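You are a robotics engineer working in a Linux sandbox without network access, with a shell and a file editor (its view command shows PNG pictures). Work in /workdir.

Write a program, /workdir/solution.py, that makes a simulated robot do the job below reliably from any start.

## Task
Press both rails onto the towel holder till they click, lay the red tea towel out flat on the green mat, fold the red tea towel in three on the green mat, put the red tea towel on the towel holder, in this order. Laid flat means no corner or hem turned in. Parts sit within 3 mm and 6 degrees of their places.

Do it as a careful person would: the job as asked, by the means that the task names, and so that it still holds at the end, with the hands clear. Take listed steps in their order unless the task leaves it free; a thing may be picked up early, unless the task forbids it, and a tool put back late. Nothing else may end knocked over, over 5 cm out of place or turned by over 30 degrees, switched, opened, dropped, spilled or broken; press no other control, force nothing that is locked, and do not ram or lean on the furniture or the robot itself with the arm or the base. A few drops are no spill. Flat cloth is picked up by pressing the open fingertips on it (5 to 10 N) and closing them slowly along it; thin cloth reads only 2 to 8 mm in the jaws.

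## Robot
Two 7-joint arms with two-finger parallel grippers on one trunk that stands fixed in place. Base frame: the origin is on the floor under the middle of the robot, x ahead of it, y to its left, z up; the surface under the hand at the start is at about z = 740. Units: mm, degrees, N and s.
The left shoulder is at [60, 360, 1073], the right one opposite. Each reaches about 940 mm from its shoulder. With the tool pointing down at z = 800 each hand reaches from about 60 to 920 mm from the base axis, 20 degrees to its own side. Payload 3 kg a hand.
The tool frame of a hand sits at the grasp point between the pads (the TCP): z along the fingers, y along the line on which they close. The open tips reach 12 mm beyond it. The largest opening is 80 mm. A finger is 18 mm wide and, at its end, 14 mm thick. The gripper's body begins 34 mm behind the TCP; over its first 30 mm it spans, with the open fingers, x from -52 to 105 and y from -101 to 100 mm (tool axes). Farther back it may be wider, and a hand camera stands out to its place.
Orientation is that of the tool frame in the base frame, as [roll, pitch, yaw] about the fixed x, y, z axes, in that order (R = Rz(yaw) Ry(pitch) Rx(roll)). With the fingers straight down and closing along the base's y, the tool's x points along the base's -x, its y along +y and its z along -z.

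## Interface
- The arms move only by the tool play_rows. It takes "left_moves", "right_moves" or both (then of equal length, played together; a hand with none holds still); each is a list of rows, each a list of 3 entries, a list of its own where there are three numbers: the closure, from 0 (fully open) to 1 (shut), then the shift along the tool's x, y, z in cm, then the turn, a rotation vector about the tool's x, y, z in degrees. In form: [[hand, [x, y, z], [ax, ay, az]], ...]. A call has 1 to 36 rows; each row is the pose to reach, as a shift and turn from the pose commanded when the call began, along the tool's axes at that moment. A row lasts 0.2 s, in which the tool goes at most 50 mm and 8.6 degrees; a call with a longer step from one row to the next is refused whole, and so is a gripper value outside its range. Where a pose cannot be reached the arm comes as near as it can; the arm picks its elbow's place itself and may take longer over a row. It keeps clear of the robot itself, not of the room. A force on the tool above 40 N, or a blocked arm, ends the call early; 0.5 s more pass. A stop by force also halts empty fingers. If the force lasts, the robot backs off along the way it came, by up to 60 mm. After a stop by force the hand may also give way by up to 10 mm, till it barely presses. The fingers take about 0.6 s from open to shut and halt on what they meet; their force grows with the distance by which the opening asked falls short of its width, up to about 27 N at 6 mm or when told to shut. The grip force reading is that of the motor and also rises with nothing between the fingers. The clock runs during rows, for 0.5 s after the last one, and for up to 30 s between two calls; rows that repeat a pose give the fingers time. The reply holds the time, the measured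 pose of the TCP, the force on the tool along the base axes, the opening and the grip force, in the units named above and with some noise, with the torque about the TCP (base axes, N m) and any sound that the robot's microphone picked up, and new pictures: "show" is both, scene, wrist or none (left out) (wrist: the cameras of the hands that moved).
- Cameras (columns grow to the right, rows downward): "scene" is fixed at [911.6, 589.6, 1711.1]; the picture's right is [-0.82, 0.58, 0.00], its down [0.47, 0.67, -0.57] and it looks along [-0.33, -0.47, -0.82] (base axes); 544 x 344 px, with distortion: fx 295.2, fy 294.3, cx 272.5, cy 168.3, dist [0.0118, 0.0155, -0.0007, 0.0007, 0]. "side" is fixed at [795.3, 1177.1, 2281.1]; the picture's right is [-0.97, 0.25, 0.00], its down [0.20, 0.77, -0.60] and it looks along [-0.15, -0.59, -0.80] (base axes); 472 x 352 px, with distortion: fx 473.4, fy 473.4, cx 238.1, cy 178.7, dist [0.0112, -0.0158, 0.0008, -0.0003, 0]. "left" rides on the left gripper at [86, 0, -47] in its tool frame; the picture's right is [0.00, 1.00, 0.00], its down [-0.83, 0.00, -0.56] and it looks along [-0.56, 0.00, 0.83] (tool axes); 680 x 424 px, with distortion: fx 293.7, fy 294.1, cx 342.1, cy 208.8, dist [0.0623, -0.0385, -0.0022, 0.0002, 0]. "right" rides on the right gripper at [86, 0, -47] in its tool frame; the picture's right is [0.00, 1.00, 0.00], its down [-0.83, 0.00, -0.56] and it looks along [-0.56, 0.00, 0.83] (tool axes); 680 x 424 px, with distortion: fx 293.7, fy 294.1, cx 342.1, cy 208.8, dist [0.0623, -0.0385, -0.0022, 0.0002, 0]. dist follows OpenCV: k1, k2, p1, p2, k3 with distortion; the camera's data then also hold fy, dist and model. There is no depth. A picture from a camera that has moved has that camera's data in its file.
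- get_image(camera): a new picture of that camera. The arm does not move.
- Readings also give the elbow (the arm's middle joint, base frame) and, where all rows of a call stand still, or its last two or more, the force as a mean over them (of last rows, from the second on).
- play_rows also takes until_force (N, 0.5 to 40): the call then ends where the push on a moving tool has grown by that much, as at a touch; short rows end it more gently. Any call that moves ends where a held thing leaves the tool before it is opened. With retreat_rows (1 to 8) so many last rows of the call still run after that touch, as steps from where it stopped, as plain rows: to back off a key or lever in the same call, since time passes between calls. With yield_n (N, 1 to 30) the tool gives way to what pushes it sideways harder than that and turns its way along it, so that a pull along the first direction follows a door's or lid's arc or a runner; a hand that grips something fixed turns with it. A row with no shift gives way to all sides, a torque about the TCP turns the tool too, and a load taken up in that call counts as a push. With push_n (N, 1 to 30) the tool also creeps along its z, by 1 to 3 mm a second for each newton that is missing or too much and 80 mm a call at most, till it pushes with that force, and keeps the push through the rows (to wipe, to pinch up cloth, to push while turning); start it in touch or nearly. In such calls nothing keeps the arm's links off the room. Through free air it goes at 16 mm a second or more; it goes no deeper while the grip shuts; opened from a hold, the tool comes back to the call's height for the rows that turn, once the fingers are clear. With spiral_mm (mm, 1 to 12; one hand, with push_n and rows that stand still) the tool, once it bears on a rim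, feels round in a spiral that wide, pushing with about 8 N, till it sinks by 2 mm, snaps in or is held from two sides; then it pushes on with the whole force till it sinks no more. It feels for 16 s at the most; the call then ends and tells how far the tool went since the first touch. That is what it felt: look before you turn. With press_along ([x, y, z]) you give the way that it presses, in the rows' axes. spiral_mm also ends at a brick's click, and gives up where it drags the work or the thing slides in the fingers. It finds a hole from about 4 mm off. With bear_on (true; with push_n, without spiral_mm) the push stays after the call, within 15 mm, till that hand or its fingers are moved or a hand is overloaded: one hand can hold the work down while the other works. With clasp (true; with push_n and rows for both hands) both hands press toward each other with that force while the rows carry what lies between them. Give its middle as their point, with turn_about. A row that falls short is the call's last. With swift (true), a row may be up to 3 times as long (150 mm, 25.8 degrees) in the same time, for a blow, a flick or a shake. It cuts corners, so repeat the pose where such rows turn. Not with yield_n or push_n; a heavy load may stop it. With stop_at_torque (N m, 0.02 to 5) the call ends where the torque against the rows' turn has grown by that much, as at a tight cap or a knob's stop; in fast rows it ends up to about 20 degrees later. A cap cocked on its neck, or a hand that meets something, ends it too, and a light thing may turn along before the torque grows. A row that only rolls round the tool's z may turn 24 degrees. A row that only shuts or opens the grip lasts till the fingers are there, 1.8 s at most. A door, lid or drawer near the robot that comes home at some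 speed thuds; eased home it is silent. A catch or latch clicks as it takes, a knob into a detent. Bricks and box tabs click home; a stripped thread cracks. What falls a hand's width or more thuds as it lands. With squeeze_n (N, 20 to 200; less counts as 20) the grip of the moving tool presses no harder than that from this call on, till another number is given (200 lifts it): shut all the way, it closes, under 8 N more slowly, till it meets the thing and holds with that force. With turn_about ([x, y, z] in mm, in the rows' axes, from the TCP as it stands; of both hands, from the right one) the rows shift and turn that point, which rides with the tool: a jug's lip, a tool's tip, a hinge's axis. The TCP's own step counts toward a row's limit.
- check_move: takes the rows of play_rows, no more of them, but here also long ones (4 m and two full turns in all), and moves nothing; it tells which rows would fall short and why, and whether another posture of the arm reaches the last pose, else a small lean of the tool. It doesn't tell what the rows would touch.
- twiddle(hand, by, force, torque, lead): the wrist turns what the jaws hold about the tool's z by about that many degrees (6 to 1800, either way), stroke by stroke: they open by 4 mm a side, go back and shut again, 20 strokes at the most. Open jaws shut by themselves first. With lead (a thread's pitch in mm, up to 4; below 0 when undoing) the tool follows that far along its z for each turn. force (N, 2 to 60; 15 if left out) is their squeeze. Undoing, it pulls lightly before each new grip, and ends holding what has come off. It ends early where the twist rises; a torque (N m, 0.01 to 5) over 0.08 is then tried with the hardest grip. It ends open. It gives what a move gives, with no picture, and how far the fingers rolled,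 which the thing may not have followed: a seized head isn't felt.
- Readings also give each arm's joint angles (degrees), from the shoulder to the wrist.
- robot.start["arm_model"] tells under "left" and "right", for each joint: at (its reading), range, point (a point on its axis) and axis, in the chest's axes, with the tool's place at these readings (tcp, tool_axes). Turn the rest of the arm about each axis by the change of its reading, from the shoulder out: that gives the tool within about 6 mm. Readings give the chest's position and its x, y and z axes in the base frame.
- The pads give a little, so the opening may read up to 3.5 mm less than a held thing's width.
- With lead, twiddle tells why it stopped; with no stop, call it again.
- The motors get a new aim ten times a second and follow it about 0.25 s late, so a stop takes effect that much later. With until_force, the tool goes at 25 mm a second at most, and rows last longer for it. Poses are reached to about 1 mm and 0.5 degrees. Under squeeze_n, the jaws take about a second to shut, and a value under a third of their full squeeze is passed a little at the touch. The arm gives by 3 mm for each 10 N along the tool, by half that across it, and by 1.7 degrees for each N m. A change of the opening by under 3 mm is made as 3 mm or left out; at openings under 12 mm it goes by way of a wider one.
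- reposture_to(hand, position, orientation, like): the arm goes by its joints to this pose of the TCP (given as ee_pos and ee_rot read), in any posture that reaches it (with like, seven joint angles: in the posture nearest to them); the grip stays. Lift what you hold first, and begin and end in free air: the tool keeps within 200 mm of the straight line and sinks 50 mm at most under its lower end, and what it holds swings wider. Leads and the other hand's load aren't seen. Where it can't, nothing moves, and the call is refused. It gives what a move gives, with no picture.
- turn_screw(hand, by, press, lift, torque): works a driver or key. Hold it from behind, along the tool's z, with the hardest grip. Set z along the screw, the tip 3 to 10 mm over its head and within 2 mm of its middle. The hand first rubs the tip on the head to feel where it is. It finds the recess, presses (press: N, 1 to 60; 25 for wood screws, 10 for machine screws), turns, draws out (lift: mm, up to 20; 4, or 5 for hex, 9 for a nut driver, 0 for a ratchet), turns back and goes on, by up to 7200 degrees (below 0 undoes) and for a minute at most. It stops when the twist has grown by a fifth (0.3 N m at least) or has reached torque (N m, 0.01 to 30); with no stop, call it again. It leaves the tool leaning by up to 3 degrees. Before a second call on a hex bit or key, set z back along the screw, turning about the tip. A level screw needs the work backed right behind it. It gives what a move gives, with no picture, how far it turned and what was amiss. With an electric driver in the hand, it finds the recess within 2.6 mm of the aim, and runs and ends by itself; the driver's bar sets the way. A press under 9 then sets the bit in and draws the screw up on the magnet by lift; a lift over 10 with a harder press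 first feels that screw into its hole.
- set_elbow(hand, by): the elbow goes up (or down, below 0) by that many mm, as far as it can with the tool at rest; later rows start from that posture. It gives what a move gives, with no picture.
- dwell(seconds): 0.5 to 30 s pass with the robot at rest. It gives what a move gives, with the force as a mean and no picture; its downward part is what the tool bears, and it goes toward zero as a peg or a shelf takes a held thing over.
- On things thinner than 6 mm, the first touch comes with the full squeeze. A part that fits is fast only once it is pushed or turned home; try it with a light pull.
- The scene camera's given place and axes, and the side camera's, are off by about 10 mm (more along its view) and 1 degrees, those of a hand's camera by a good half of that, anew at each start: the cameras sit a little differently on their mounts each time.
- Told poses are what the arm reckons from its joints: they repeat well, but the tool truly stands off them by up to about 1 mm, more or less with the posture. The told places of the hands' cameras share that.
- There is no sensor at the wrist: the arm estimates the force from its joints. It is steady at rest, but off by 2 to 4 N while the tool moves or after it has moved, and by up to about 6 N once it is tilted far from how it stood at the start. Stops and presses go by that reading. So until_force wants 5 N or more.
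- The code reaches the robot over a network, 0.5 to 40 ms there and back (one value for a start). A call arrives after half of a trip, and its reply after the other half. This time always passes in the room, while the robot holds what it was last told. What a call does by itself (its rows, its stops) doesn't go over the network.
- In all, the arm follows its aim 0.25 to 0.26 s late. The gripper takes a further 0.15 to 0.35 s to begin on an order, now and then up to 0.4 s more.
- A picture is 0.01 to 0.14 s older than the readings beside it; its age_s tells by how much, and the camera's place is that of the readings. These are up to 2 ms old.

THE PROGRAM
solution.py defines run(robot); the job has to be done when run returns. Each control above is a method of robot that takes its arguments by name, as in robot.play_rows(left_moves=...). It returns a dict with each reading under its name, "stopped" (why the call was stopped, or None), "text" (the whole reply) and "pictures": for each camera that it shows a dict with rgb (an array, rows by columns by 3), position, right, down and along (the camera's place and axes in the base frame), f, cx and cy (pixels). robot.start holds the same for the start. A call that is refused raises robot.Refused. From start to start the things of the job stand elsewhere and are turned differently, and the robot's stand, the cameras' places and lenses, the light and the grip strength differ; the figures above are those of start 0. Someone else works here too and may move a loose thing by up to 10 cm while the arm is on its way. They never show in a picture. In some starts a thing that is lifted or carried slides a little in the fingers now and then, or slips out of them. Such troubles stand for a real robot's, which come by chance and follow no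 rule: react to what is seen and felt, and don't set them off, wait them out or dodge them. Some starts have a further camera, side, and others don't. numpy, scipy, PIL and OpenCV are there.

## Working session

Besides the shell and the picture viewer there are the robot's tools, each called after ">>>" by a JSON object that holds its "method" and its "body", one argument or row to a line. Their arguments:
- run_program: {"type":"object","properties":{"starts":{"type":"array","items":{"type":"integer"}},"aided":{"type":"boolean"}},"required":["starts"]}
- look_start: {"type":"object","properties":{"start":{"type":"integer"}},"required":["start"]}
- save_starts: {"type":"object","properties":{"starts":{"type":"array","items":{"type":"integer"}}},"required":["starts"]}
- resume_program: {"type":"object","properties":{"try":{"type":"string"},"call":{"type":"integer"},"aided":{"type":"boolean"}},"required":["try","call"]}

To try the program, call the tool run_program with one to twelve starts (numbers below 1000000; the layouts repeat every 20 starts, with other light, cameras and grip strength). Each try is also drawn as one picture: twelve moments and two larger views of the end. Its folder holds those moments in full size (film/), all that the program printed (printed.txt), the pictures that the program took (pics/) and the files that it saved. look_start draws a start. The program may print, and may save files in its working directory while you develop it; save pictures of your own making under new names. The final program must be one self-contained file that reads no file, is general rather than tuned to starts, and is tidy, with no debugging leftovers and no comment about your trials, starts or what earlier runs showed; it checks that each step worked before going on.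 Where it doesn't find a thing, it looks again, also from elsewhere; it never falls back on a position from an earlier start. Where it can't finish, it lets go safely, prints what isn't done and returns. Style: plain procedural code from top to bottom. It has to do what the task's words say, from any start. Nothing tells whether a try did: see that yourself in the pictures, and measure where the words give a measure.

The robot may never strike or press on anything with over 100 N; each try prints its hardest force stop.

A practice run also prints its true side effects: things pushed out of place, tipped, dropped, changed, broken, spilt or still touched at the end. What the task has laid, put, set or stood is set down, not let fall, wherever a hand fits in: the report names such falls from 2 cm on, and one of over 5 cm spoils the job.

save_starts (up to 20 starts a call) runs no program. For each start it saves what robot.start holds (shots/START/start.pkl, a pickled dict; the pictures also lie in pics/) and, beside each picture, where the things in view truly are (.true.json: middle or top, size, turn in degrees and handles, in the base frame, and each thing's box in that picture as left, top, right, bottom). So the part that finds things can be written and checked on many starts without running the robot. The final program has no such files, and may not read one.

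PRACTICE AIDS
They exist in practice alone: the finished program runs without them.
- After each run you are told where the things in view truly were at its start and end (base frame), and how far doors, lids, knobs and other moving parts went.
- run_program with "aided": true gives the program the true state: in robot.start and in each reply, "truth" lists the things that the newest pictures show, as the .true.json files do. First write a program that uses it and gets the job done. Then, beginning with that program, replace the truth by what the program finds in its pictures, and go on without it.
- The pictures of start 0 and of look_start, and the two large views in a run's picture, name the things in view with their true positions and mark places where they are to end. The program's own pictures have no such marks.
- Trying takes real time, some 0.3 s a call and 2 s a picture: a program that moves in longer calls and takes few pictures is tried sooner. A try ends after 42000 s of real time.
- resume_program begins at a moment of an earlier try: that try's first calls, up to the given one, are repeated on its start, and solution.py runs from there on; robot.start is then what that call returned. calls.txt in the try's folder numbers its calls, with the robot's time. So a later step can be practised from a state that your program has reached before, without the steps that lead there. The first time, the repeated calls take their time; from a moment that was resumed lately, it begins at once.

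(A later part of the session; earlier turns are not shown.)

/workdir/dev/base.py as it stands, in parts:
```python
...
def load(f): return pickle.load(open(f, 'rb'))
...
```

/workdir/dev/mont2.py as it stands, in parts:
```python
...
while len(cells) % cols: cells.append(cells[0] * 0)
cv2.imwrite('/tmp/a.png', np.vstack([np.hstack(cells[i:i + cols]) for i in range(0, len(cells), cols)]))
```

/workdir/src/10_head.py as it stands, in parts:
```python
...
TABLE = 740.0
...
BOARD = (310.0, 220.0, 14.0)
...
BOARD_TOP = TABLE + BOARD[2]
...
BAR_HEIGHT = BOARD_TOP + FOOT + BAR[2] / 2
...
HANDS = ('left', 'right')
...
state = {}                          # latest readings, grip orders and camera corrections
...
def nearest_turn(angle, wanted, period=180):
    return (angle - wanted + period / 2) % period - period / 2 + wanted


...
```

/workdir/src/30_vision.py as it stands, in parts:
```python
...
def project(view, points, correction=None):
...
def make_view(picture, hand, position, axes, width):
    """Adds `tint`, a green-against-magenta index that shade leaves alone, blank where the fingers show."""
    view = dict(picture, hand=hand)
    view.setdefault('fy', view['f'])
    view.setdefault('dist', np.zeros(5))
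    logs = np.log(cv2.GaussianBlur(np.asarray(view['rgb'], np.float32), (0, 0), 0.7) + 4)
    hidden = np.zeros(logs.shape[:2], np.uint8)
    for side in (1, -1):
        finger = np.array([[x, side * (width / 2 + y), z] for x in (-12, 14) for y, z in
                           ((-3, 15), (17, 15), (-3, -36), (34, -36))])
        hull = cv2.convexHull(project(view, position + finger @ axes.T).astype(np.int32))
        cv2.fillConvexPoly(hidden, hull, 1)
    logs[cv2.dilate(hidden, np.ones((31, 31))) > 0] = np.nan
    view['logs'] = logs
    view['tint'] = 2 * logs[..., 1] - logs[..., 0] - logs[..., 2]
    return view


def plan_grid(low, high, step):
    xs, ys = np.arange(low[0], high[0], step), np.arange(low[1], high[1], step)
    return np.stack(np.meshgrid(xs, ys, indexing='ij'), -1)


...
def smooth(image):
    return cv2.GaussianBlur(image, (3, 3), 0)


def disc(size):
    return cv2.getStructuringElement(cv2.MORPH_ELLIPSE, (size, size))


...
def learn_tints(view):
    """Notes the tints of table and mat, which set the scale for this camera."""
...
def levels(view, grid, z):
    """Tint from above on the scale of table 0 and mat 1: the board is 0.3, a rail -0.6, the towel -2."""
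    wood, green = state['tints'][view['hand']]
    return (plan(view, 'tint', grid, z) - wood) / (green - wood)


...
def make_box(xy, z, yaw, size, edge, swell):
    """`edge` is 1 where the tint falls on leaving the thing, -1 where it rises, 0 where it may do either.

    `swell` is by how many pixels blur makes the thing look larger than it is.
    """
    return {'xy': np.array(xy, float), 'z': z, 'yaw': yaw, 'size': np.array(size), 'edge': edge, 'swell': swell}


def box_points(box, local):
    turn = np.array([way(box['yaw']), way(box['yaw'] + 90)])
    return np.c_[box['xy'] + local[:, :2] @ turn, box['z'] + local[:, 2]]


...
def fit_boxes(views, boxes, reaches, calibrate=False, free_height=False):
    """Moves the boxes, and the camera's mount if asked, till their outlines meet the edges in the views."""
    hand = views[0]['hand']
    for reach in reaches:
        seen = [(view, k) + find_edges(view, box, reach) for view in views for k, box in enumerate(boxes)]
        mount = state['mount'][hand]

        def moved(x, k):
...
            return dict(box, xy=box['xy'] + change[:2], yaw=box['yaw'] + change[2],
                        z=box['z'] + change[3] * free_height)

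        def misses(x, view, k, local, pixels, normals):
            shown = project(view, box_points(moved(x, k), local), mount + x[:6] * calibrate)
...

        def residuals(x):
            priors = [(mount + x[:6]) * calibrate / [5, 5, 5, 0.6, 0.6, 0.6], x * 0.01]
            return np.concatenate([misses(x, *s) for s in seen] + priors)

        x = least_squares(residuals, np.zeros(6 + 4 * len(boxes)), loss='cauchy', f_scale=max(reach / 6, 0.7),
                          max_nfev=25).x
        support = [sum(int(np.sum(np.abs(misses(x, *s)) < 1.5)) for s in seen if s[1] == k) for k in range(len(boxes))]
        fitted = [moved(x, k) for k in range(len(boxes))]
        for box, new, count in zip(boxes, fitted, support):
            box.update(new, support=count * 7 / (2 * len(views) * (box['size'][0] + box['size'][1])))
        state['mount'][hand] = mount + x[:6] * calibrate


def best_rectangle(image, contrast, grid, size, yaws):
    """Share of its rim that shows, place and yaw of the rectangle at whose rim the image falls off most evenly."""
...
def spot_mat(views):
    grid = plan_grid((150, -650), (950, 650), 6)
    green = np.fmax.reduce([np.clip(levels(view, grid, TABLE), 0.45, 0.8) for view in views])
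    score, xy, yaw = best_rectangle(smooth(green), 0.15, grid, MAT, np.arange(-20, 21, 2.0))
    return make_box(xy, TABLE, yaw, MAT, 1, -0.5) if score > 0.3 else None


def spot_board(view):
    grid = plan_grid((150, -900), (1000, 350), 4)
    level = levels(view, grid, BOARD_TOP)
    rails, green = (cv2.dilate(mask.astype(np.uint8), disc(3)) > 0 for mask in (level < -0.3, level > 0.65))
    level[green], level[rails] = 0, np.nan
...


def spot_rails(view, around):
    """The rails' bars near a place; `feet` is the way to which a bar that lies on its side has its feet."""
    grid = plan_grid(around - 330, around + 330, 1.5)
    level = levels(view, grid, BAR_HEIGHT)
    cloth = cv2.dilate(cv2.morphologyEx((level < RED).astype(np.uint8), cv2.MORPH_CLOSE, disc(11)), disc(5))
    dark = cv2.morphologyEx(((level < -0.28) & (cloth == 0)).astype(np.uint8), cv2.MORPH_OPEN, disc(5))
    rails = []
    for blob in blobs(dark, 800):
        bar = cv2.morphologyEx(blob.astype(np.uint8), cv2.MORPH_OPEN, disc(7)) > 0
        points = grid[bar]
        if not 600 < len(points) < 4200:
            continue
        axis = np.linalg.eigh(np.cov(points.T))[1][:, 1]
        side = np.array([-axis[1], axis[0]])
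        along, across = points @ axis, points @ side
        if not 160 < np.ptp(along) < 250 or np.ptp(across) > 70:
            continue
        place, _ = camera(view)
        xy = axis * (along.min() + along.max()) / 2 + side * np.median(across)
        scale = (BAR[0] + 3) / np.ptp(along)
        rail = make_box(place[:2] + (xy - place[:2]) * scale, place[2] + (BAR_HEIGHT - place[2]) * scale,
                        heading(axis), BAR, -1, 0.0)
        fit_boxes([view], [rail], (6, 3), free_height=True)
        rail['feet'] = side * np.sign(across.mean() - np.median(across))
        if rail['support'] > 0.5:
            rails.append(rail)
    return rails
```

>>> {"method": "run_program", "body": {
  "starts": [0,1,2,3,4,5,6,7,8,9,14,19],
  "aided": true
}}

```text
start 0: the program ran to its end; ended at 279 s after 234 calls; force stops 0; side effects: none; picture: runs/012_start0/film.png
truly, at the start (base frame, mm): towel holder middle [476.0, -335.0, 754.0], turned 130.0 degrees; side rail middle [453.0, -307.0, 778.0], turned 130.0 degrees; side rail middle [499.0, -363.0, 778.0], turned 130.0 degrees; red tea towel middle [442.0, 367.0, 762.0], its own corners [[473.0, 348.0, 741.0], [506.0, 261.0, 742.0], [362.0, 409.0, 741.0], [508.0, 469.0, 742.0]], 21% lying open; green mat top [470.0, -5.0, 740.0], turned -90.0 degrees; towel holder top [476.0, -335.0, 754.0], turned 130.0 degrees
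truly, at the end (base frame, mm): towel holder middle [474.0, -337.0, 754.0], turned 129.0 degrees; side rail middle [410.0, -259.0, 778.0], turned 129.0 degrees; side rail middle [579.0, -457.0, 749.0], turned -47.0 degrees; red tea towel middle [442.0, 367.0, 762.0], its own corners [[473.0, 348.0, 741.0], [506.0, 261.0, 742.0], [362.0, 409.0, 741.0], [508.0, 469.0, 742.0]], 21% lying open; green mat top [470.0, -5.0, 740.0], turned -90.0 degrees; towel holder top [474.0, -337.0, 754.0], turned 129.0 degrees
rails failed

start 1: the program ran to its end; ended at 179 s after 145 calls; force stops 15, the hardest at 163 N; side effects: none; picture: runs/012_start1/film.png
truly, at the start (base frame, mm): towel holder middle [644.0, -203.0, 754.0], turned -129.0 degrees; side rail middle [621.0, -231.0, 778.0], turned -129.0 degrees; side rail middle [666.0, -175.0, 778.0], turned -129.0 degrees; red tea towel middle [497.0, 426.0, 763.0], its own corners [[532.0, 392.0, 741.0], [559.0, 303.0, 766.0], [416.0, 449.0, 741.0], [535.0, 562.0, 741.0]], 25% lying open; green mat top [620.0, 45.0, 740.0], turned -90.0 degrees; towel holder top [644.0, -203.0, 754.0], turned -129.0 degrees
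truly, at the end (base frame, mm): towel holder middle [644.0, -203.0, 754.0], turned -129.0 degrees; side rail middle [621.0, -231.0, 778.0], turned -129.0 degrees; side rail middle [666.0, -175.0, 778.0], turned -129.0 degrees; red tea towel middle [497.0, 426.0, 763.0], its own corners [[532.0, 392.0, 741.0], [559.0, 303.0, 766.0], [416.0, 449.0, 741.0], [535.0, 562.0, 741.0]], 25% lying open; green mat top [620.0, 45.0, 740.0], turned -90.0 degrees; towel holder top [644.0, -203.0, 754.0], turned -129.0 degrees
rails failed

start 2: the program ran to its end; ended at 211 s after 158 calls; force stops 3, the hardest at 52 N; side effects: none; picture: runs/012_start2/film.png
truly, at the start (base frame, mm): towel holder middle [544.0, -363.0, 754.0], turned 1.0 degrees; side rail middle [580.0, -362.0, 778.0], turned 1.0 degrees; side rail middle [508.0, -364.0, 778.0], turned 1.0 degrees; red tea towel middle [531.0, 269.0, 763.0], its own corners [[555.0, 244.0, 741.0], [612.0, 171.0, 765.0], [433.0, 248.0, 741.0], [553.0, 396.0, 741.0]], 23% lying open; green mat top [570.0, -55.0, 740.0], turned -90.0 degrees; towel holder top [544.0, -363.0, 754.0], turned 1.0 degrees
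truly, at the end (base frame, mm): towel holder middle [607.0, -362.0, 754.0], turned 1.0 degrees; side rail middle [743.0, -361.0, 749.0], turned -179.0 degrees; side rail middle [507.0, -364.0, 778.0], turned 1.0 degrees; red tea towel middle [531.0, 269.0, 763.0], its own corners [[555.0, 244.0, 741.0], [612.0, 171.0, 765.0], [433.0, 248.0, 741.0], [553.0, 396.0, 741.0]], 23% lying open; green mat top [570.0, -55.0, 740.0], turned -90.0 degrees; towel holder top [607.0, -362.0, 754.0], turned 1.0 degrees
rails failed

start 3: the program ran to its end; ended at 122 s after 92 calls; force stops 0; side effects: none; picture: runs/012_start3/film.png
truly, at the start (base frame, mm): towel holder middle [451.0, -245.0, 754.0], turned -96.0 degrees; side rail middle [448.0, -280.0, 778.0], turned -96.0 degrees; side rail middle [455.0, -209.0, 778.0], turned -96.0 degrees; red tea towel middle [369.0, 459.0, 761.0], its own corners [[396.0, 440.0, 741.0], [440.0, 370.0, 763.0], [303.0, 479.0, 786.0], [434.0, 582.0, 741.0]], 22% lying open; green mat top [470.0, 45.0, 740.0], turned -90.0 degrees
truly, at the end (base frame, mm): towel holder middle [451.0, -245.0, 754.0], turned -96.0 degrees; side rail middle [448.0, -280.0, 778.0], turned -96.0 degrees; side rail middle [455.0, -207.0, 778.0], turned -96.0 degrees; red tea towel middle [369.0, 459.0, 761.0], its own corners [[396.0, 440.0, 741.0], [440.0, 370.0, 763.0], [303.0, 479.0, 786.0], [434.0, 582.0, 741.0]], 22% lying open; green mat top [470.0, 45.0, 740.0], turned -90.0 degrees; towel holder top [451.0, -245.0, 754.0], turned -96.0 degrees
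rails failed

start 4: the program ran to its end; ended at 151 s after 117 calls; force stops 1, the hardest at 44 N; side effects: none; picture: runs/012_start4/film.png
truly, at the start (base frame, mm): towel holder middle [503.0, -437.0, 754.0], turned 73.0 degrees; side rail middle [514.0, -403.0, 778.0], turned 73.0 degrees; side rail middle [492.0, -471.0, 778.0], turned 73.0 degrees; red tea towel middle [451.0, 271.0, 762.0], its own corners [[490.0, 251.0, 741.0], [549.0, 195.0, 766.0], [346.0, 327.0, 741.0], [422.0, 402.0, 741.0]], 25% lying open; green mat top [470.0, -105.0, 740.0], turned -90.0 degrees; towel holder top [503.0, -437.0, 754.0], turned 73.0 degrees
truly, at the end (base frame, mm): towel holder middle [503.0, -438.0, 754.0], turned 72.0 degrees; side rail middle [533.0, -342.0, 778.0], turned 72.0 degrees; side rail middle [472.0, -533.0, 778.0], turned 72.0 degrees; red tea towel middle [451.0, 271.0, 762.0], its own corners [[490.0, 251.0, 741.0], [549.0, 195.0, 766.0], [346.0, 327.0, 741.0], [422.0, 402.0, 741.0]], 25% lying open; green mat top [470.0, -105.0, 740.0], turned -90.0 degrees; towel holder top [503.0, -438.0, 754.0], turned 72.0 degrees
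rails failed

start 5: the program ran to its end; ended at 94 s after 83 calls; force stops 0; side effects: none; picture: runs/012_start5/film.png
truly, at the start (base frame, mm): towel holder middle [527.0, -388.0, 754.0], turned 176.0 degrees; side rail middle [491.0, -385.0, 778.0], turned 176.0 degrees; side rail middle [563.0, -391.0, 778.0], turned 176.0 degrees; red tea towel middle [495.0, 332.0, 767.0], its own corners [[516.0, 312.0, 741.0], [574.0, 243.0, 767.0], [432.0, 313.0, 743.0], [506.0, 478.0, 741.0]], 20% lying open; green mat top [520.0, -55.0, 740.0], turned -90.0 degrees; towel holder top [527.0, -388.0, 754.0], turned 176.0 degrees
truly, at the end (base frame, mm): towel holder middle [526.0, -388.0, 754.0], turned 176.0 degrees; side rail middle [490.0, -385.0, 778.0], turned 176.0 degrees; side rail middle [575.0, -392.0, 778.0], turned 175.0 degrees; red tea towel middle [495.0, 332.0, 767.0], its own corners [[516.0, 312.0, 741.0], [574.0, 243.0, 767.0], [432.0, 313.0, 743.0], [506.0, 478.0, 741.0]], 20% lying open; green mat top [520.0, -55.0, 740.0], turned -90.0 degrees; towel holder top [526.0, -388.0, 754.0], turned 176.0 degrees
rails failed

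start 6: the program ran to its end; ended at 252 s after 191 calls; force stops 0; side effects: none; picture: runs/012_start6/film.png
truly, at the start (base frame, mm): towel holder middle [619.0, -375.0, 754.0], turned 7.0 degrees; side rail middle [654.0, -371.0, 778.0], turned 7.0 degrees; side rail middle [583.0, -379.0, 778.0], turned 7.0 degrees; red tea towel middle [620.0, 274.0, 760.0], its own corners [[651.0, 249.0, 741.0], [679.0, 159.0, 764.0], [536.0, 316.0, 742.0], [695.0, 393.0, 741.0]], 23% lying open; green mat top [620.0, -105.0, 740.0], turned -90.0 degrees; towel holder top [619.0, -375.0, 754.0], turned 7.0 degrees
truly, at the end (base frame, mm): towel holder middle [579.0, -379.0, 754.0], turned 6.0 degrees; side rail middle [678.0, -370.0, 778.0], turned 6.0 degrees; side rail middle [443.0, -397.0, 764.0], turned 6.0 degrees; red tea towel middle [620.0, 274.0, 760.0], its own corners [[651.0, 249.0, 741.0], [679.0, 159.0, 764.0], [536.0, 316.0, 742.0], [695.0, 393.0, 741.0]], 23% lying open; green mat top [620.0, -105.0, 740.0], turned -90.0 degrees; towel holder top [579.0, -379.0, 754.0], turned 6.0 degrees
rails failed

start 7: the program ran to its end; ended at 173 s after 135 calls; force stops 0; side effects: none; picture: runs/012_start7/film.png
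truly, at the start (base frame, mm): towel holder middle [583.0, -304.0, 754.0], turned 60.0 degrees; side rail middle [601.0, -273.0, 778.0], turned 60.0 degrees; side rail middle [565.0, -335.0, 778.0], turned 60.0 degrees; red tea towel middle [558.0, 433.0, 764.0], its own corners [[584.0, 412.0, 741.0], [638.0, 341.0, 762.0], [479.0, 461.0, 772.0], [617.0, 555.0, 743.0]], 20% lying open; green mat top [570.0, 45.0, 740.0], turned -90.0 degrees; towel holder top [583.0, -304.0, 754.0], turned 60.0 degrees
truly, at the end (base frame, mm): towel holder middle [557.0, -348.0, 754.0], turned 58.0 degrees; side rail middle [574.0, -243.0, 778.0], turned 58.0 degrees; side rail middle [531.0, -387.0, 778.0], turned 57.0 degrees; red tea towel middle [558.0, 433.0, 764.0], its own corners [[584.0, 412.0, 741.0], [638.0, 341.0, 762.0], [479.0, 461.0, 772.0], [617.0, 555.0, 743.0]], 20% lying open; green mat top [570.0, 45.0, 740.0], turned -90.0 degrees; towel holder top [557.0, -348.0, 754.0], turned 58.0 degrees
rails failed

start 8: the program ran to its end; ended at 123 s after 89 calls; force stops 0; side effects: none; picture: runs/012_start8/film.png
truly, at the start (base frame, mm): towel holder middle [601.0, -382.0, 754.0], turned 84.0 degrees; side rail middle [605.0, -346.0, 778.0], turned 84.0 degrees; side rail middle [598.0, -418.0, 778.0], turned 84.0 degrees; red tea towel middle [568.0, 256.0, 762.0], its own corners [[596.0, 231.0, 741.0], [625.0, 151.0, 771.0], [448.0, 332.0, 742.0], [634.0, 378.0, 747.0]], 24% lying open; green mat top [620.0, -105.0, 740.0], turned -90.0 degrees; towel holder top [601.0, -382.0, 754.0], turned 84.0 degrees
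truly, at the end (base frame, mm): towel holder middle [601.0, -382.0, 754.0], turned 84.0 degrees; side rail middle [605.0, -346.0, 778.0], turned 84.0 degrees; side rail middle [598.0, -418.0, 778.0], turned 84.0 degrees; red tea towel middle [568.0, 256.0, 762.0], its own corners [[596.0, 231.0, 741.0], [625.0, 151.0, 771.0], [448.0, 332.0, 742.0], [634.0, 378.0, 747.0]], 24% lying open; green mat top [620.0, -105.0, 740.0], turned -90.0 degrees; towel holder top [601.0, -382.0, 754.0], turned 84.0 degrees
rails failed

start 9: the program ran to its end; ended at 128 s after 89 calls; force stops 0; side effects: none; picture: runs/012_start9/film.png
truly, at the start (base frame, mm): towel holder middle [501.0, -381.0, 754.0], turned 109.0 degrees; side rail middle [489.0, -347.0, 778.0], turned 109.0 degrees; side rail middle [512.0, -415.0, 778.0], turned 109.0 degrees; red tea towel middle [413.0, 270.0, 761.0], its own corners [[447.0, 247.0, 741.0], [498.0, 170.0, 763.0], [280.0, 293.0, 743.0], [431.0, 401.0, 741.0]], 25% lying open; green mat top [470.0, -105.0, 740.0], turned -90.0 degrees; towel holder top [501.0, -381.0, 754.0], turned 109.0 degrees
truly, at the end (base frame, mm): towel holder middle [501.0, -381.0, 754.0], turned 109.0 degrees; side rail middle [489.0, -347.0, 778.0], turned 109.0 degrees; side rail middle [512.0, -415.0, 778.0], turned 109.0 degrees; red tea towel middle [413.0, 270.0, 761.0], its own corners [[447.0, 247.0, 741.0], [498.0, 170.0, 763.0], [280.0, 293.0, 743.0], [431.0, 401.0, 741.0]], 25% lying open; green mat top [470.0, -105.0, 740.0], turned -90.0 degrees; towel holder top [501.0, -381.0, 754.0], turned 109.0 degrees
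rails failed

start 14: the program ran to its end; ended at 146 s after 105 calls; force stops 0; side effects: none; picture: runs/012_start14/film.png
truly, at the start (base frame, mm): towel holder middle [693.0, -396.0, 754.0], turned -107.0 degrees; side rail middle [682.0, -431.0, 778.0], turned -107.0 degrees; side rail middle [703.0, -362.0, 778.0], turned -107.0 degrees; red tea towel middle [539.0, 270.0, 762.0], its own corners [[579.0, 259.0, 742.0], [608.0, 164.0, 769.0], [431.0, 311.0, 743.0], [599.0, 388.0, 751.0]], 24% lying open; green mat top [620.0, -105.0, 740.0], turned -90.0 degrees; towel holder top [693.0, -396.0, 754.0], turned -107.0 degrees
truly, at the end (base frame, mm): towel holder middle [693.0, -397.0, 754.0], turned -107.0 degrees; side rail middle [664.0, -492.0, 778.0], turned -107.0 degrees; side rail middle [704.0, -362.0, 778.0], turned -107.0 degrees; red tea towel middle [539.0, 270.0, 762.0], its own corners [[579.0, 259.0, 742.0], [608.0, 164.0, 769.0], [431.0, 311.0, 743.0], [599.0, 388.0, 751.0]], 24% lying open; green mat top [620.0, -105.0, 740.0], turned -90.0 degrees; towel holder top [693.0, -397.0, 754.0], turned -107.0 degrees
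rails failed

start 19: the program ran to its end; ended at 208 s after 156 calls; force stops 1, the hardest at 81 N; side effects: none; picture: runs/012_start19/film.png
truly, at the start (base frame, mm): towel holder middle [687.0, -463.0, 754.0], turned -62.0 degrees; side rail middle [704.0, -495.0, 778.0], turned -62.0 degrees; side rail middle [670.0, -432.0, 778.0], turned -62.0 degrees; red tea towel middle [553.0, 328.0, 761.0], its own corners [[588.0, 309.0, 741.0], [636.0, 234.0, 742.0], [432.0, 404.0, 743.0], [603.0, 430.0, 752.0]], 25% lying open; green mat top [570.0, -55.0, 740.0], turned -90.0 degrees; towel holder top [687.0, -463.0, 754.0], turned -62.0 degrees
truly, at the end (base frame, mm): towel holder middle [686.0, -468.0, 754.0], turned -62.0 degrees; side rail middle [733.0, -556.0, 778.0], turned -62.0 degrees; side rail middle [640.0, -379.0, 778.0], turned -63.0 degrees; red tea towel middle [553.0, 328.0, 761.0], its own corners [[588.0, 309.0, 741.0], [636.0, 234.0, 742.0], [432.0, 404.0, 743.0], [603.0, 430.0, 752.0]], 25% lying open; green mat top [570.0, -55.0, 740.0], turned -90.0 degrees; towel holder top [686.0, -468.0, 754.0], turned -62.0 degrees
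rails failed
```

```bash
cd /workdir; head -24 runs/012_start1/log.txt | cut -c1-250; echo; head -26 runs/012_start8/log.txt | cut -c1-200
```

```text
   0.0    0 > survey ()
   1.7    5   photo v01 left call 2 0.25 [[532, 392, 741], [559, 303, 766], [416, 449, 741], [535, 562, 741]]
   1.7    6   photo v02 right call 3 0.25 [[532, 392, 741], [559, 303, 766], [416, 449, 741], [535, 562, 741]]
   5.3   16   photo v03 left call 5 0.25 [[532, 392, 741], [559, 303, 766], [416, 449, 741], [535, 562, 741]]
   5.3   17   photo v04 right call 6 0.25 [[532, 392, 741], [559, 303, 766], [416, 449, 741], [535, 562, 741]]
   9.5   29   photo v05 left call 8 0.25 [[532, 392, 741], [559, 303, 766], [416, 449, 741], [535, 562, 741]]
   9.5   29   photo v06 right call 9 0.25 [[532, 392, 741], [559, 303, 766], [416, 449, 741], [535, 562, 741]]
   9.5   30 < survey True w 14.1 14.4
   9.5   30 > look_at_holder ()
  13.3   41   photo v07 right call 11 0.25 [[532, 392, 741], [559, 303, 766], [416, 449, 741], [535, 562, 741]]
  16.6   49   photo v08 right call 13 0.25 [[532, 392, 741], [559, 303, 766], [416, 449, 741], [535, 562, 741]]
  21.1   60   photo v09 right call 15 0.25 [[532, 392, 741], [559, 303, 766], [416, 449, 741], [535, 562, 741]]
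  24.8   70   photo v10 right call 17 0.25 [[532, 392, 741], [559, 303, 766], [416, 449, 741], [535, 562, 741]]
  24.8   70 < look_at_holder True w 14.1 14.4
  24.8   70 > mount_rail ({xy:[618.8, -230.7] z:782.8 yaw:141.2 support:1.0 feet:[-0.6, -0.8]} -1)
  24.8   70   > take_bar (right {xy:[618.8, -230.7] z:782.8 yaw:141.2 support:1.0 feet:[-0.6, -0.8]} 0 -38.8 773.0)
  27.5   77     photo v11 right call 19 0.25 [[532, 392, 741], [559, 303, 766], [416, 449, 741], [535, 562, 741]]
  27.5   77   < take_bar False w 14.1 44.4
  27.5   77 < mount_rail False w 14.1 44.4
  27.5   77 > look_at_holder ()
  29.2   82   photo v12 right call 21 0.25 [[532, 392, 741], [559, 303, 766], [416, 449, 741], [535, 562, 741]]
  31.4   88   photo v13 right call 23 0.25 [[532, 392, 741], [559, 303, 766], [416, 449, 741], [535, 562, 741]]
  33.9   94   ! call 24 {} r [809.4, -491.7, 1088.8] F[0.3, 0.3, -0.5] w14.4 miss 316 stopped in row 9 (right hand): the force on the tool passed its limit at 64 N (the reading []
  33.9   96   photo v14 right call 25 0.25 [[532, 392, 741], [559, 303, 766], [416, 449, 741], [535, 562, 741]]

   0.0    0 > survey ()
   1.8    5   photo v01 left call 2 0.24 [[596, 231, 741], [625, 151, 771], [448, 332, 742], [634, 378, 747]]
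   1.8    6   photo v02 right call 3 0.24 [[596, 231, 741], [625, 151, 771], [448, 332, 742], [634, 378, 747]]
   5.3   18   photo v03 left call 5 0.24 [[596, 231, 741], [625, 151, 771], [448, 332, 742], [634, 378, 747]]
   5.3   18   photo v04 right call 6 0.24 [[596, 231, 741], [625, 151, 771], [448, 332, 742], [634, 378, 747]]
   9.3   29   photo v05 left call 8 0.24 [[596, 231, 741], [625, 151, 771], [448, 332, 742], [634, 378, 747]]
   9.3   30   photo v06 right call 9 0.24 [[596, 231, 741], [625, 151, 771], [448, 332, 742], [634, 378, 747]]
   9.3   31 < survey True w 14.2 14.2
   9.3   31 > look_at_holder ()
  13.1   41   photo v07 right call 11 0.24 [[596, 231, 741], [625, 151, 771], [448, 332, 742], [634, 378, 747]]
  14.8   47   photo v08 right call 13 0.24 [[596, 231, 741], [625, 151, 771], [448, 332, 742], [634, 378, 747]]
  18.5   57   photo v09 right call 15 0.24 [[596, 231, 741], [625, 151, 771], [448, 332, 742], [634, 378, 747]]
  18.5   58 < look_at_holder True w 14.2 14.2
  18.5   58 > mount_rail ({xy:[597.4, -419.3] z:786.0 yaw:174.2 support:1.0 feet:[0.1, 1.0]} 1)
  18.5   58   > take_bar (right {xy:[597.4, -419.3] z:786.0 yaw:174.2 support:1.0 feet:[0.1, 1.0]} 0 -5.8 773.0)
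  22.2   68     photo v10 right call 17 0.24 [[596, 231, 741], [625, 151, 771], [448, 332, 742], [634, 378, 747]]
  22.2   68   < take_bar False w 14.2 44.2
  22.2   68 < mount_rail False w 14.2 44.2
  22.2   68 > look_at_holder ()
  24.0   74   photo v11 right call 19 0.24 [[596, 231, 741], [625, 151, 771], [448, 332, 742], [634, 378, 747]]
  25.7   80   photo v12 right call 21 0.24 [[596, 231, 741], [625, 151, 771], [448, 332, 742], [634, 378, 747]]
  29.3   90   photo v13 right call 23 0.24 [[596, 231, 741], [625, 151, 771], [448, 332, 742], [634, 378, 747]]
  29.3   91 < look_at_holder True w 14.2 14.2
  29.3   91 > mount_rail ({xy:[597.3, -419.4] z:785.2 yaw:174.0 support:1.0 feet:[-0.1, -1.0]} 1)
  29.3   91   > take_bar (right {xy:[597.3, -419.4] z:785.2 yaw:174.0 support:1.0 feet:[-0.1, -1.0]} 0 -6.0 773.0)
  33.1  100     photo v14 right call 25 0.24 [[596, 231, 741], [625, 151, 771], [448, 332, 742], [634, 378, 747]]
```

View /workdir/runs/012_start1/film.png

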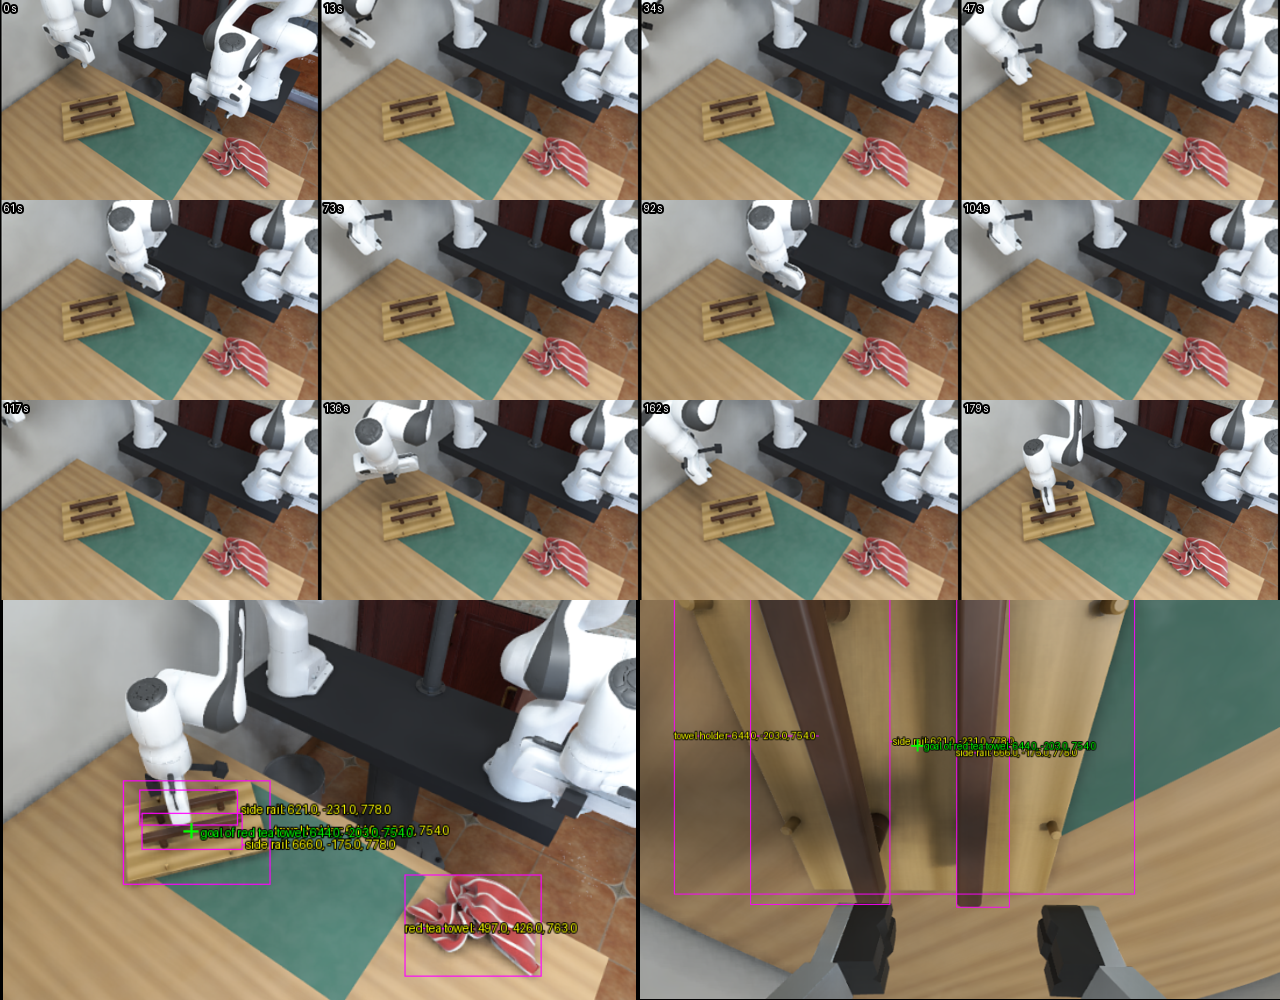

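```bash
cd /workdir; cat > dev/off.py <<'E'
import pickle, glob, time, sys, os, re
exec(''.join(open(f).read() for f in sorted(glob.glob('/workdir/src/[1-8]*.py'))))
np.set_printoptions(precision=1, suppress=True)
def V(run, n, keep=False):
    d = pickle.load(open(f'/workdir/runs/{run}/v{n:02d}.pkl', 'rb'))
    if not keep: state.update(d['state'])
    v = make_view(d['pic'], d['hand'], *d['pose'], d['gap']); v['truth'] = d['truth']; v['pose'] = d['pose']; return v
def T(v, name): return [x for x in v['truth'] if x['name'] == name]
def grid_of(ims, cols, w=None):
    if w: ims = [cv2.resize(i, (w, int(w * ims[0].shape[0] / ims[0].shape[1])), interpolation=cv2.INTER_AREA) for i in ims]
    while len(ims) % cols: ims.append(ims[0] * 0)
    cv2.imwrite('/tmp/a.png', np.vstack([np.hstack(ims[i:i + cols]) for i in range(0, len(ims), cols)]))
def shown(v, tag=''):
    im = np.array(v['rgb'][..., ::-1]); im[np.isnan(v['tint'])] //= 2; cv2.putText(im, tag, (4, 24), 0, .9, (0, 255, 255), 2); return im
E
cat > /tmp/t6.py <<'E'
exec(open('dev/off.py').read())
ims=[]
for run,n in [('012_start1',k) for k in (2,4,6,7,8,11)]+[('012_start8',k) for k in (7,9,10)]:
    v=V(run,n); 
    if n<7: state.update(pickle.load(open(f'runs/{run}/v07.pkl','rb'))['state'])
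    b=spot_board(v); im=shown(v,f'{run[9:]} v{n}')
    if b:
        c=project(v,box_points(b,np.array([[1,1,1],[1,-1,1],[-1,-1,1],[-1,1,1]])*b['size']/2)); cv2.polylines(im,[c.astype(np.int32)],True,(0,0,255),1)
    rs=spot_rails(v,state['board']['xy']); print(run,n,state['mount']['right'],state['tints']['right'],b and b['xy'],[(r['xy'],round(r['z']),round(r['support'],2)) for r in rs]); ims.append(im)
grid_of(ims,3,520)
E
python3 /tmp/t6.py
```

```text
012_start1 2 [-2.4  1.9 12.4  0.  -0.   0.5] (np.float32(0.13386157), np.float32(0.50612015)) [ 642. -200.] [(array([ 625.1, -195.7]), 673, np.float64(0.97))]
012_start1 4 [-2.4  1.9 12.4  0.  -0.   0.5] (np.float32(0.13386157), np.float32(0.50612015)) [ 646. -204.] [(array([ 620.3, -231.2]), 789, np.float64(0.75)), (array([ 682.7, -180.1]), 755, np.float64(0.96))]
012_start1 6 [-2.4  1.9 12.4  0.  -0.   0.5] (np.float32(0.13386157), np.float32(0.50612015)) [ 578. -456.] [(array([ 619.5, -230.9]), 788, np.float64(1.04)), (array([ 684.3, -179. ]), 739, np.float64(0.94))]
012_start1 7 [-2.4  1.9 12.4  0.  -0.   0.5] (np.float32(0.13386157), np.float32(0.50612015)) [ 638. -204.] [(array([ 697.9, -135.9]), 629, np.float64(0.97)), (array([832.3,  30.6]), 523, np.float64(0.99))]
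012_start1 8 [-2.4  1.9 12.4  0.  -0.   0.5] (np.float32(0.13386157), np.float32(0.50612015)) [ 638. -200.] [(array([ 619.1, -230.6]), 787, np.float64(1.03)), (array([ 665. , -173.4]), 788, np.float64(0.66))]
012_start1 11 [-2.4  1.9 12.4  0.  -0.   0.5] (np.float32(0.13386157), np.float32(0.50612015)) [ 642. -204.] [(array([ 626.9, -236.1]), 786, np.float64(0.87))]
012_start8 7 [-7.   3.   3.3  0.1  0.1 -0.5] (np.float32(0.11177009), np.float32(0.5038343)) [ 598. -384.] [(array([ 605. , -345.9]), 787, np.float64(0.62)), (array([ 597.5, -418.8]), 785, np.float64(1.06))]
012_start8 9 [-7.   3.   3.3  0.1  0.1 -0.5] (np.float32(0.11177009), np.float32(0.5038343)) [ 598. -384.] [(array([ 597.4, -419.2]), 786, np.float64(1.03)), (array([ 604.4, -346.5]), 786, np.float64(0.76))]
012_start8 10 [-7.   3.   3.3  0.1  0.1 -0.5] (np.float32(0.11177009), np.float32(0.5038343)) None [(array([ 611.1, -419.4]), 787, np.float64(0.81))]
```

View /tmp/a.png

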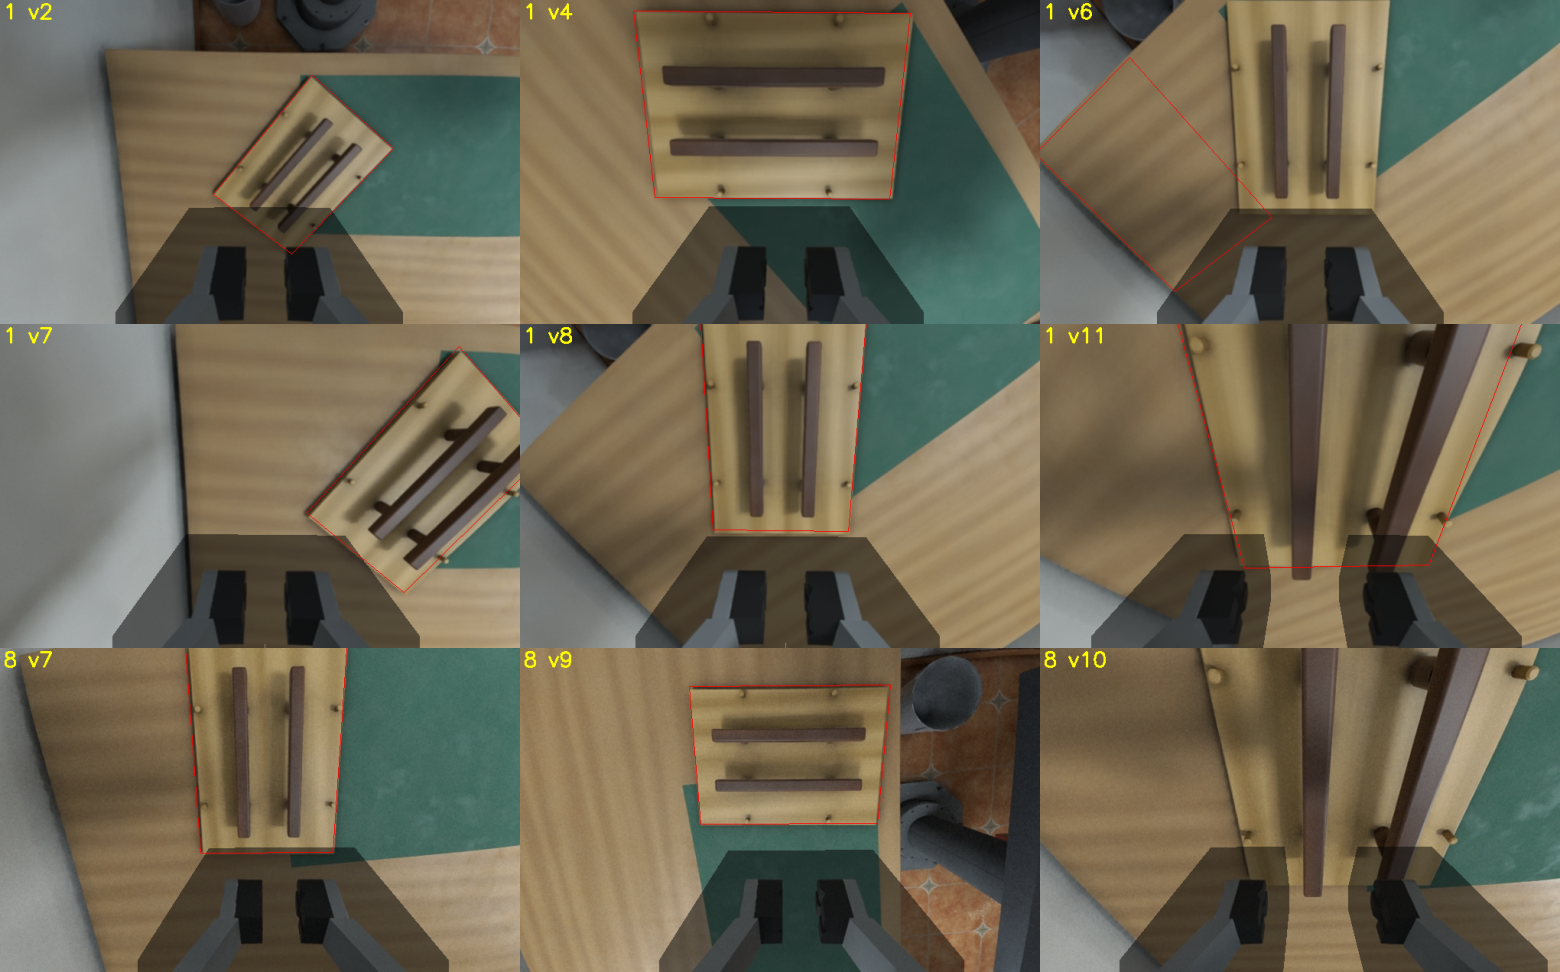

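```bash
cd /workdir; python3 - <<'E'
p='src/30_vision.py'; s=open(p).read()
s=s.replace("""for x in (-12, 14) for y, z in
                           ((-3, 15), (17, 15), (-3, -36), (34, -36))])""","""for x in (-10, 10) for y, z in
                           ((-1, 12), (15, 12), (-1, -36), (30, -36))])""").replace("np.ones((31, 31))","np.ones((25, 25))")
s=s.replace("""    level[green], level[rails] = 0, np.nan
    score, xy, yaw = best_rectangle(smooth(level), 0.08, grid, BOARD, np.arange(0, 180, 3.0))
    return make_box(xy, BOARD_TOP - BOARD[2] / 2, yaw, BOARD, 0, 0.6) if score > 0.25 else None
""","""    level[green], level[rails] = 0, np.nan
    score, xy, yaw = best_rectangle(np.maximum(smooth(level), 0), 0.08, grid, BOARD, np.arange(0, 180, 3.0))
    return make_box(xy, BOARD_TOP - BOARD[2] / 2, yaw, BOARD, 0, 0.6) if score > 0.33 else None
""")
s=s.replace("box, change = boxes[k], x[6 + 4 * k:]","box, change = boxes[k], x[6 + 5 * k:]").replace("6 + 4 * len(boxes)","6 + 5 * len(boxes)")
s=s.replace("z=box['z'] + change[3] * free_height)","z=box['z'] + change[3] * free_height, swell=box['swell'] + change[4] * free_height)")
s=s.replace("""            shown = project(view, box_points(moved(x, k), local), mount + x[:6] * calibrate)
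            return np.sum((shown - pixels) * normals, 1) + boxes[k]['swell']""","""            box = moved(x, k)
            shown = project(view, box_points(box, local), mount + x[:6] * calibrate)
            return np.sum((shown - pixels) * normals, 1) + box['swell']""")
s=s.replace("BAR, -1, 0.0)","BAR, -1, -0.7)")
s=s.replace("""        if not 600 < len(points) < 4200:
            continue""","""        if not 600 < len(points) < 4200 or np.isnan(level[cv2.dilate(blob.astype(np.uint8), disc(5)) > 0]).any():
            continue""")
s=s.replace("if rail['support'] > 0.5:","if rail['support'] > 0.5 and TABLE - 5 < rail['z'] < BAR_HEIGHT + 25:")
open(p,'w').write(s)
E
cat > /tmp/t7.py <<'E'
exec(open('dev/off.py').read())
for s in (0,1,2,3,4,5,6,7,8,9,14,19):
    run=f'012_start{s}'; state.update(mount={h:np.zeros(6) for h in HANDS},tints={})
    l=[V(run,n,1) for n in (1,3,5)]; r=[V(run,n,1) for n in (2,4,6)]; learn_tints(l[0]); learn_tints(r[0])
    mat=spot_mat([l[0],r[0]]); b0=spot_board(r[0]); b=spot_board(r[1]); b2=spot_board(r[2]); tm=np.array(T(r[0],'green mat')[0]['top'][:2]); tb=T(r[1],'towel holder')[0]
    fit_boxes(r,[mat,b],(16,8,4),calibrate=True); m2=dict(mat); fit_boxes(l,[m2],(16,8,4),calibrate=True)
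    r=[V(run,n,1) for n in (2,4,6)]; fit_boxes(r[1:2],[b],(8,4)); out=[]
    for v in r[1:]:
        for q in spot_rails(v,b['xy']):
            t=min(T(v,'side rail'),key=lambda t:np.linalg.norm(q['xy']-t['centre'][:2])); out.append('%s z%.0f s%.1f'%(q['xy']-t['centre'][:2],q['z'],q['swell']))
    g=plan_grid(tm+[-150,-760],tm+[200,-560],2); wall=np.nanmedian(levels(r[0],g,740),0); wy=g[0,np.argmax(wall>-0.15),1]-tm[1]
    print(s,[None if x is None else int(np.linalg.norm(x['xy']-tb['centre'][:2])) for x in (b0,b2)],'mat',mat['xy']-tm,m2['xy']-tm,'b',b['xy']-tb['centre'][:2],'%.1f'%nearest_turn(b['yaw']-tb['yaw']-90,0),*out,'wall',wy)
E
python3 /tmp/t7.py; grep -h "passed its limit" runs/012_start{2,4,19}/log.txt | cut -c1-110
```

```text
0 [7, 7] mat [-3.5  1.9] [ 0.9 -0.6] b [1.7 1.2] 0.6 [2.2 1.9] z793 s-2.1 [1.1 1. ] z792 s-1.6 [2.1 1.4] z791 s-1.3 [0.5 0.6] z791 s-1.3 wall -628.0
1 [6, 3] mat [-1.2  1.7] [1.2 2.3] b [-1.5  1.3] 0.3 [-1.1  0.6] z791 s-1.5 [-0.6  1.8] z792 s-1.6 [-0.6  0.6] z789 s-0.8 [0.1 2.1] z791 s-1.5 wall -626.0
2 [7, 7] mat [-0.2  0.5] [-1.6  1.4] b [-0.2 -0.1] -0.1 [-0.5  0.2] z793 s-1.5 [ 0.1 -0.4] z793 s-1.6 [-0.5  0.7] z792 s-1.0 [0.2 0. ] z791 s-0.9 wall -628.0
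3 [5, 5] mat [-1.3  1.6] [0.3 0.9] b [-0.3  1.3] -0.2 [-0.9 -0.8] z790 s-1.4 [-0.5  1. ] z791 s-1.6 [-0.8 -0.2] z788 s-0.8 [-0.2  2. ] z790 s-1.3 wall -626.0
4 [11, 12] mat [-0.   1.1] [2.6 1. ] b [-0.3 -0.1] -0.6 [-0.   1.6] z793 s-2.0 [ 0.3 -0.5] z790 s-0.8 [0.  1.6] z790 s-1.1 [ 0.2 -0.5] z790 s-0.7 wall -736.0
5 [5, 4] mat [0.4 1.8] [1.  1.8] b [0.3 0.9] -0.3 [0.  0.8] z793 s-2.0 [0.4 2.1] z793 s-2.0 [0.4 2.2] z792 s-1.5 [-0.1  0.7] z791 s-1.3 wall -628.0
6 [5, 3] mat [0.4 0.1] [ 1.6 -1.5] b [-0.7 -0.4] -0.3 [-0.8 -0.7] z793 s-1.8 [0.2 0.4] z792 s-1.6 [-0.3 -1.1] z792 s-1.2 [1.1 0.1] z791 s-1.1 wall -628.0
7 [5, 5] mat [-3.2  0.3] [0.9 1.8] b [-1.4 -1.1] 0.2 [-1.5 -1.5] z789 s-0.9 [-1.1  0.7] z792 s-1.9 [-0.9 -1.3] z788 s-0.6 [-0.7  0.9] z791 s-1.7 wall -628.0
8 [9, 6] mat [0.6 0.1] [-0.5 -1.1] b [-0.5 -0.7] 0.1 [-0.5 -1. ] z791 s-1.4 [-0.5 -0.2] z790 s-1.2 [-0.6 -0.8] z790 s-0.8 [-0.3  0.3] z790 s-1.1 wall -628.0
9 [3, 7] mat [-1.9  0.6] [-0.1 -1.6] b [-0.4  0.2] -0.2 [ 1.2 -0.7] z792 s-1.5 [0.5 0.4] z791 s-1.4 [ 1.1 -1.1] z790 s-1.0 [0.1 0.2] z790 s-1.1 wall -628.0
14 [5, 4] mat [ 0.  -0.2] [ 0.1 -1.5] b [-0.5 -1.5] -0.3 [ 0.2 -0.9] z791 s-1.2 [0.7 0.2] z792 s-1.4 [ 0.4 -0.8] z789 s-0.6 [0.7 0.6] z790 s-1.0 wall -628.0
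19 [12, 8] mat [ 0.7 -0.7] [ 0.6 -1.4] b [ 0.1 -2.4] 0.0 [ 0.3 -2.9] z793 s-1.7 [-0.  -1.3] z792 s-1.3 [ 0.6 -0.8] z791 s-0.7 [ 1.  -2.3] z791 s-1.2 wall -628.0
  92.5  320     ! call 75 {'push_n': 30} r [728.2, -361.6, 768.2] F[-0.1, -1.8, -0.8] w0.0 miss 19 stopped in 
  93.9  326     ! call 76 {'push_n': 30} r [734.9, -362.4, 767.1] F[0.3, -1.3, 1.5] w0.0 miss 7 stopped in row
 192.7  633     ! call 146 {'push_n': 30} r [505.5, -295.1, 786.4] F[2.2, -0.5, 0.7] w18.0 miss 5 stopped in r
 130.8  427   ! call 103 {} r [504.4, -643.2, 1032.8] F[0.2, 3.3, -0.7] w14.0 miss 4 stopped in row 7 (right h
 153.6  526   ! call 115 {} r [770.1, -597.6, 1076.0] F[0.2, 0.7, 1.4] w14.1 miss 338 stopped in row 4 (right /tmp/t7.py:11: RuntimeWarning: All-NaN slice encountered
  g=plan_grid(tm+[-150,-760],tm+[200,-560],2); wall=np.nanmedian(levels(r[0],g,740),0); wy=g[0,np.argmax(wall>-0.15),1]-tm[1]
```

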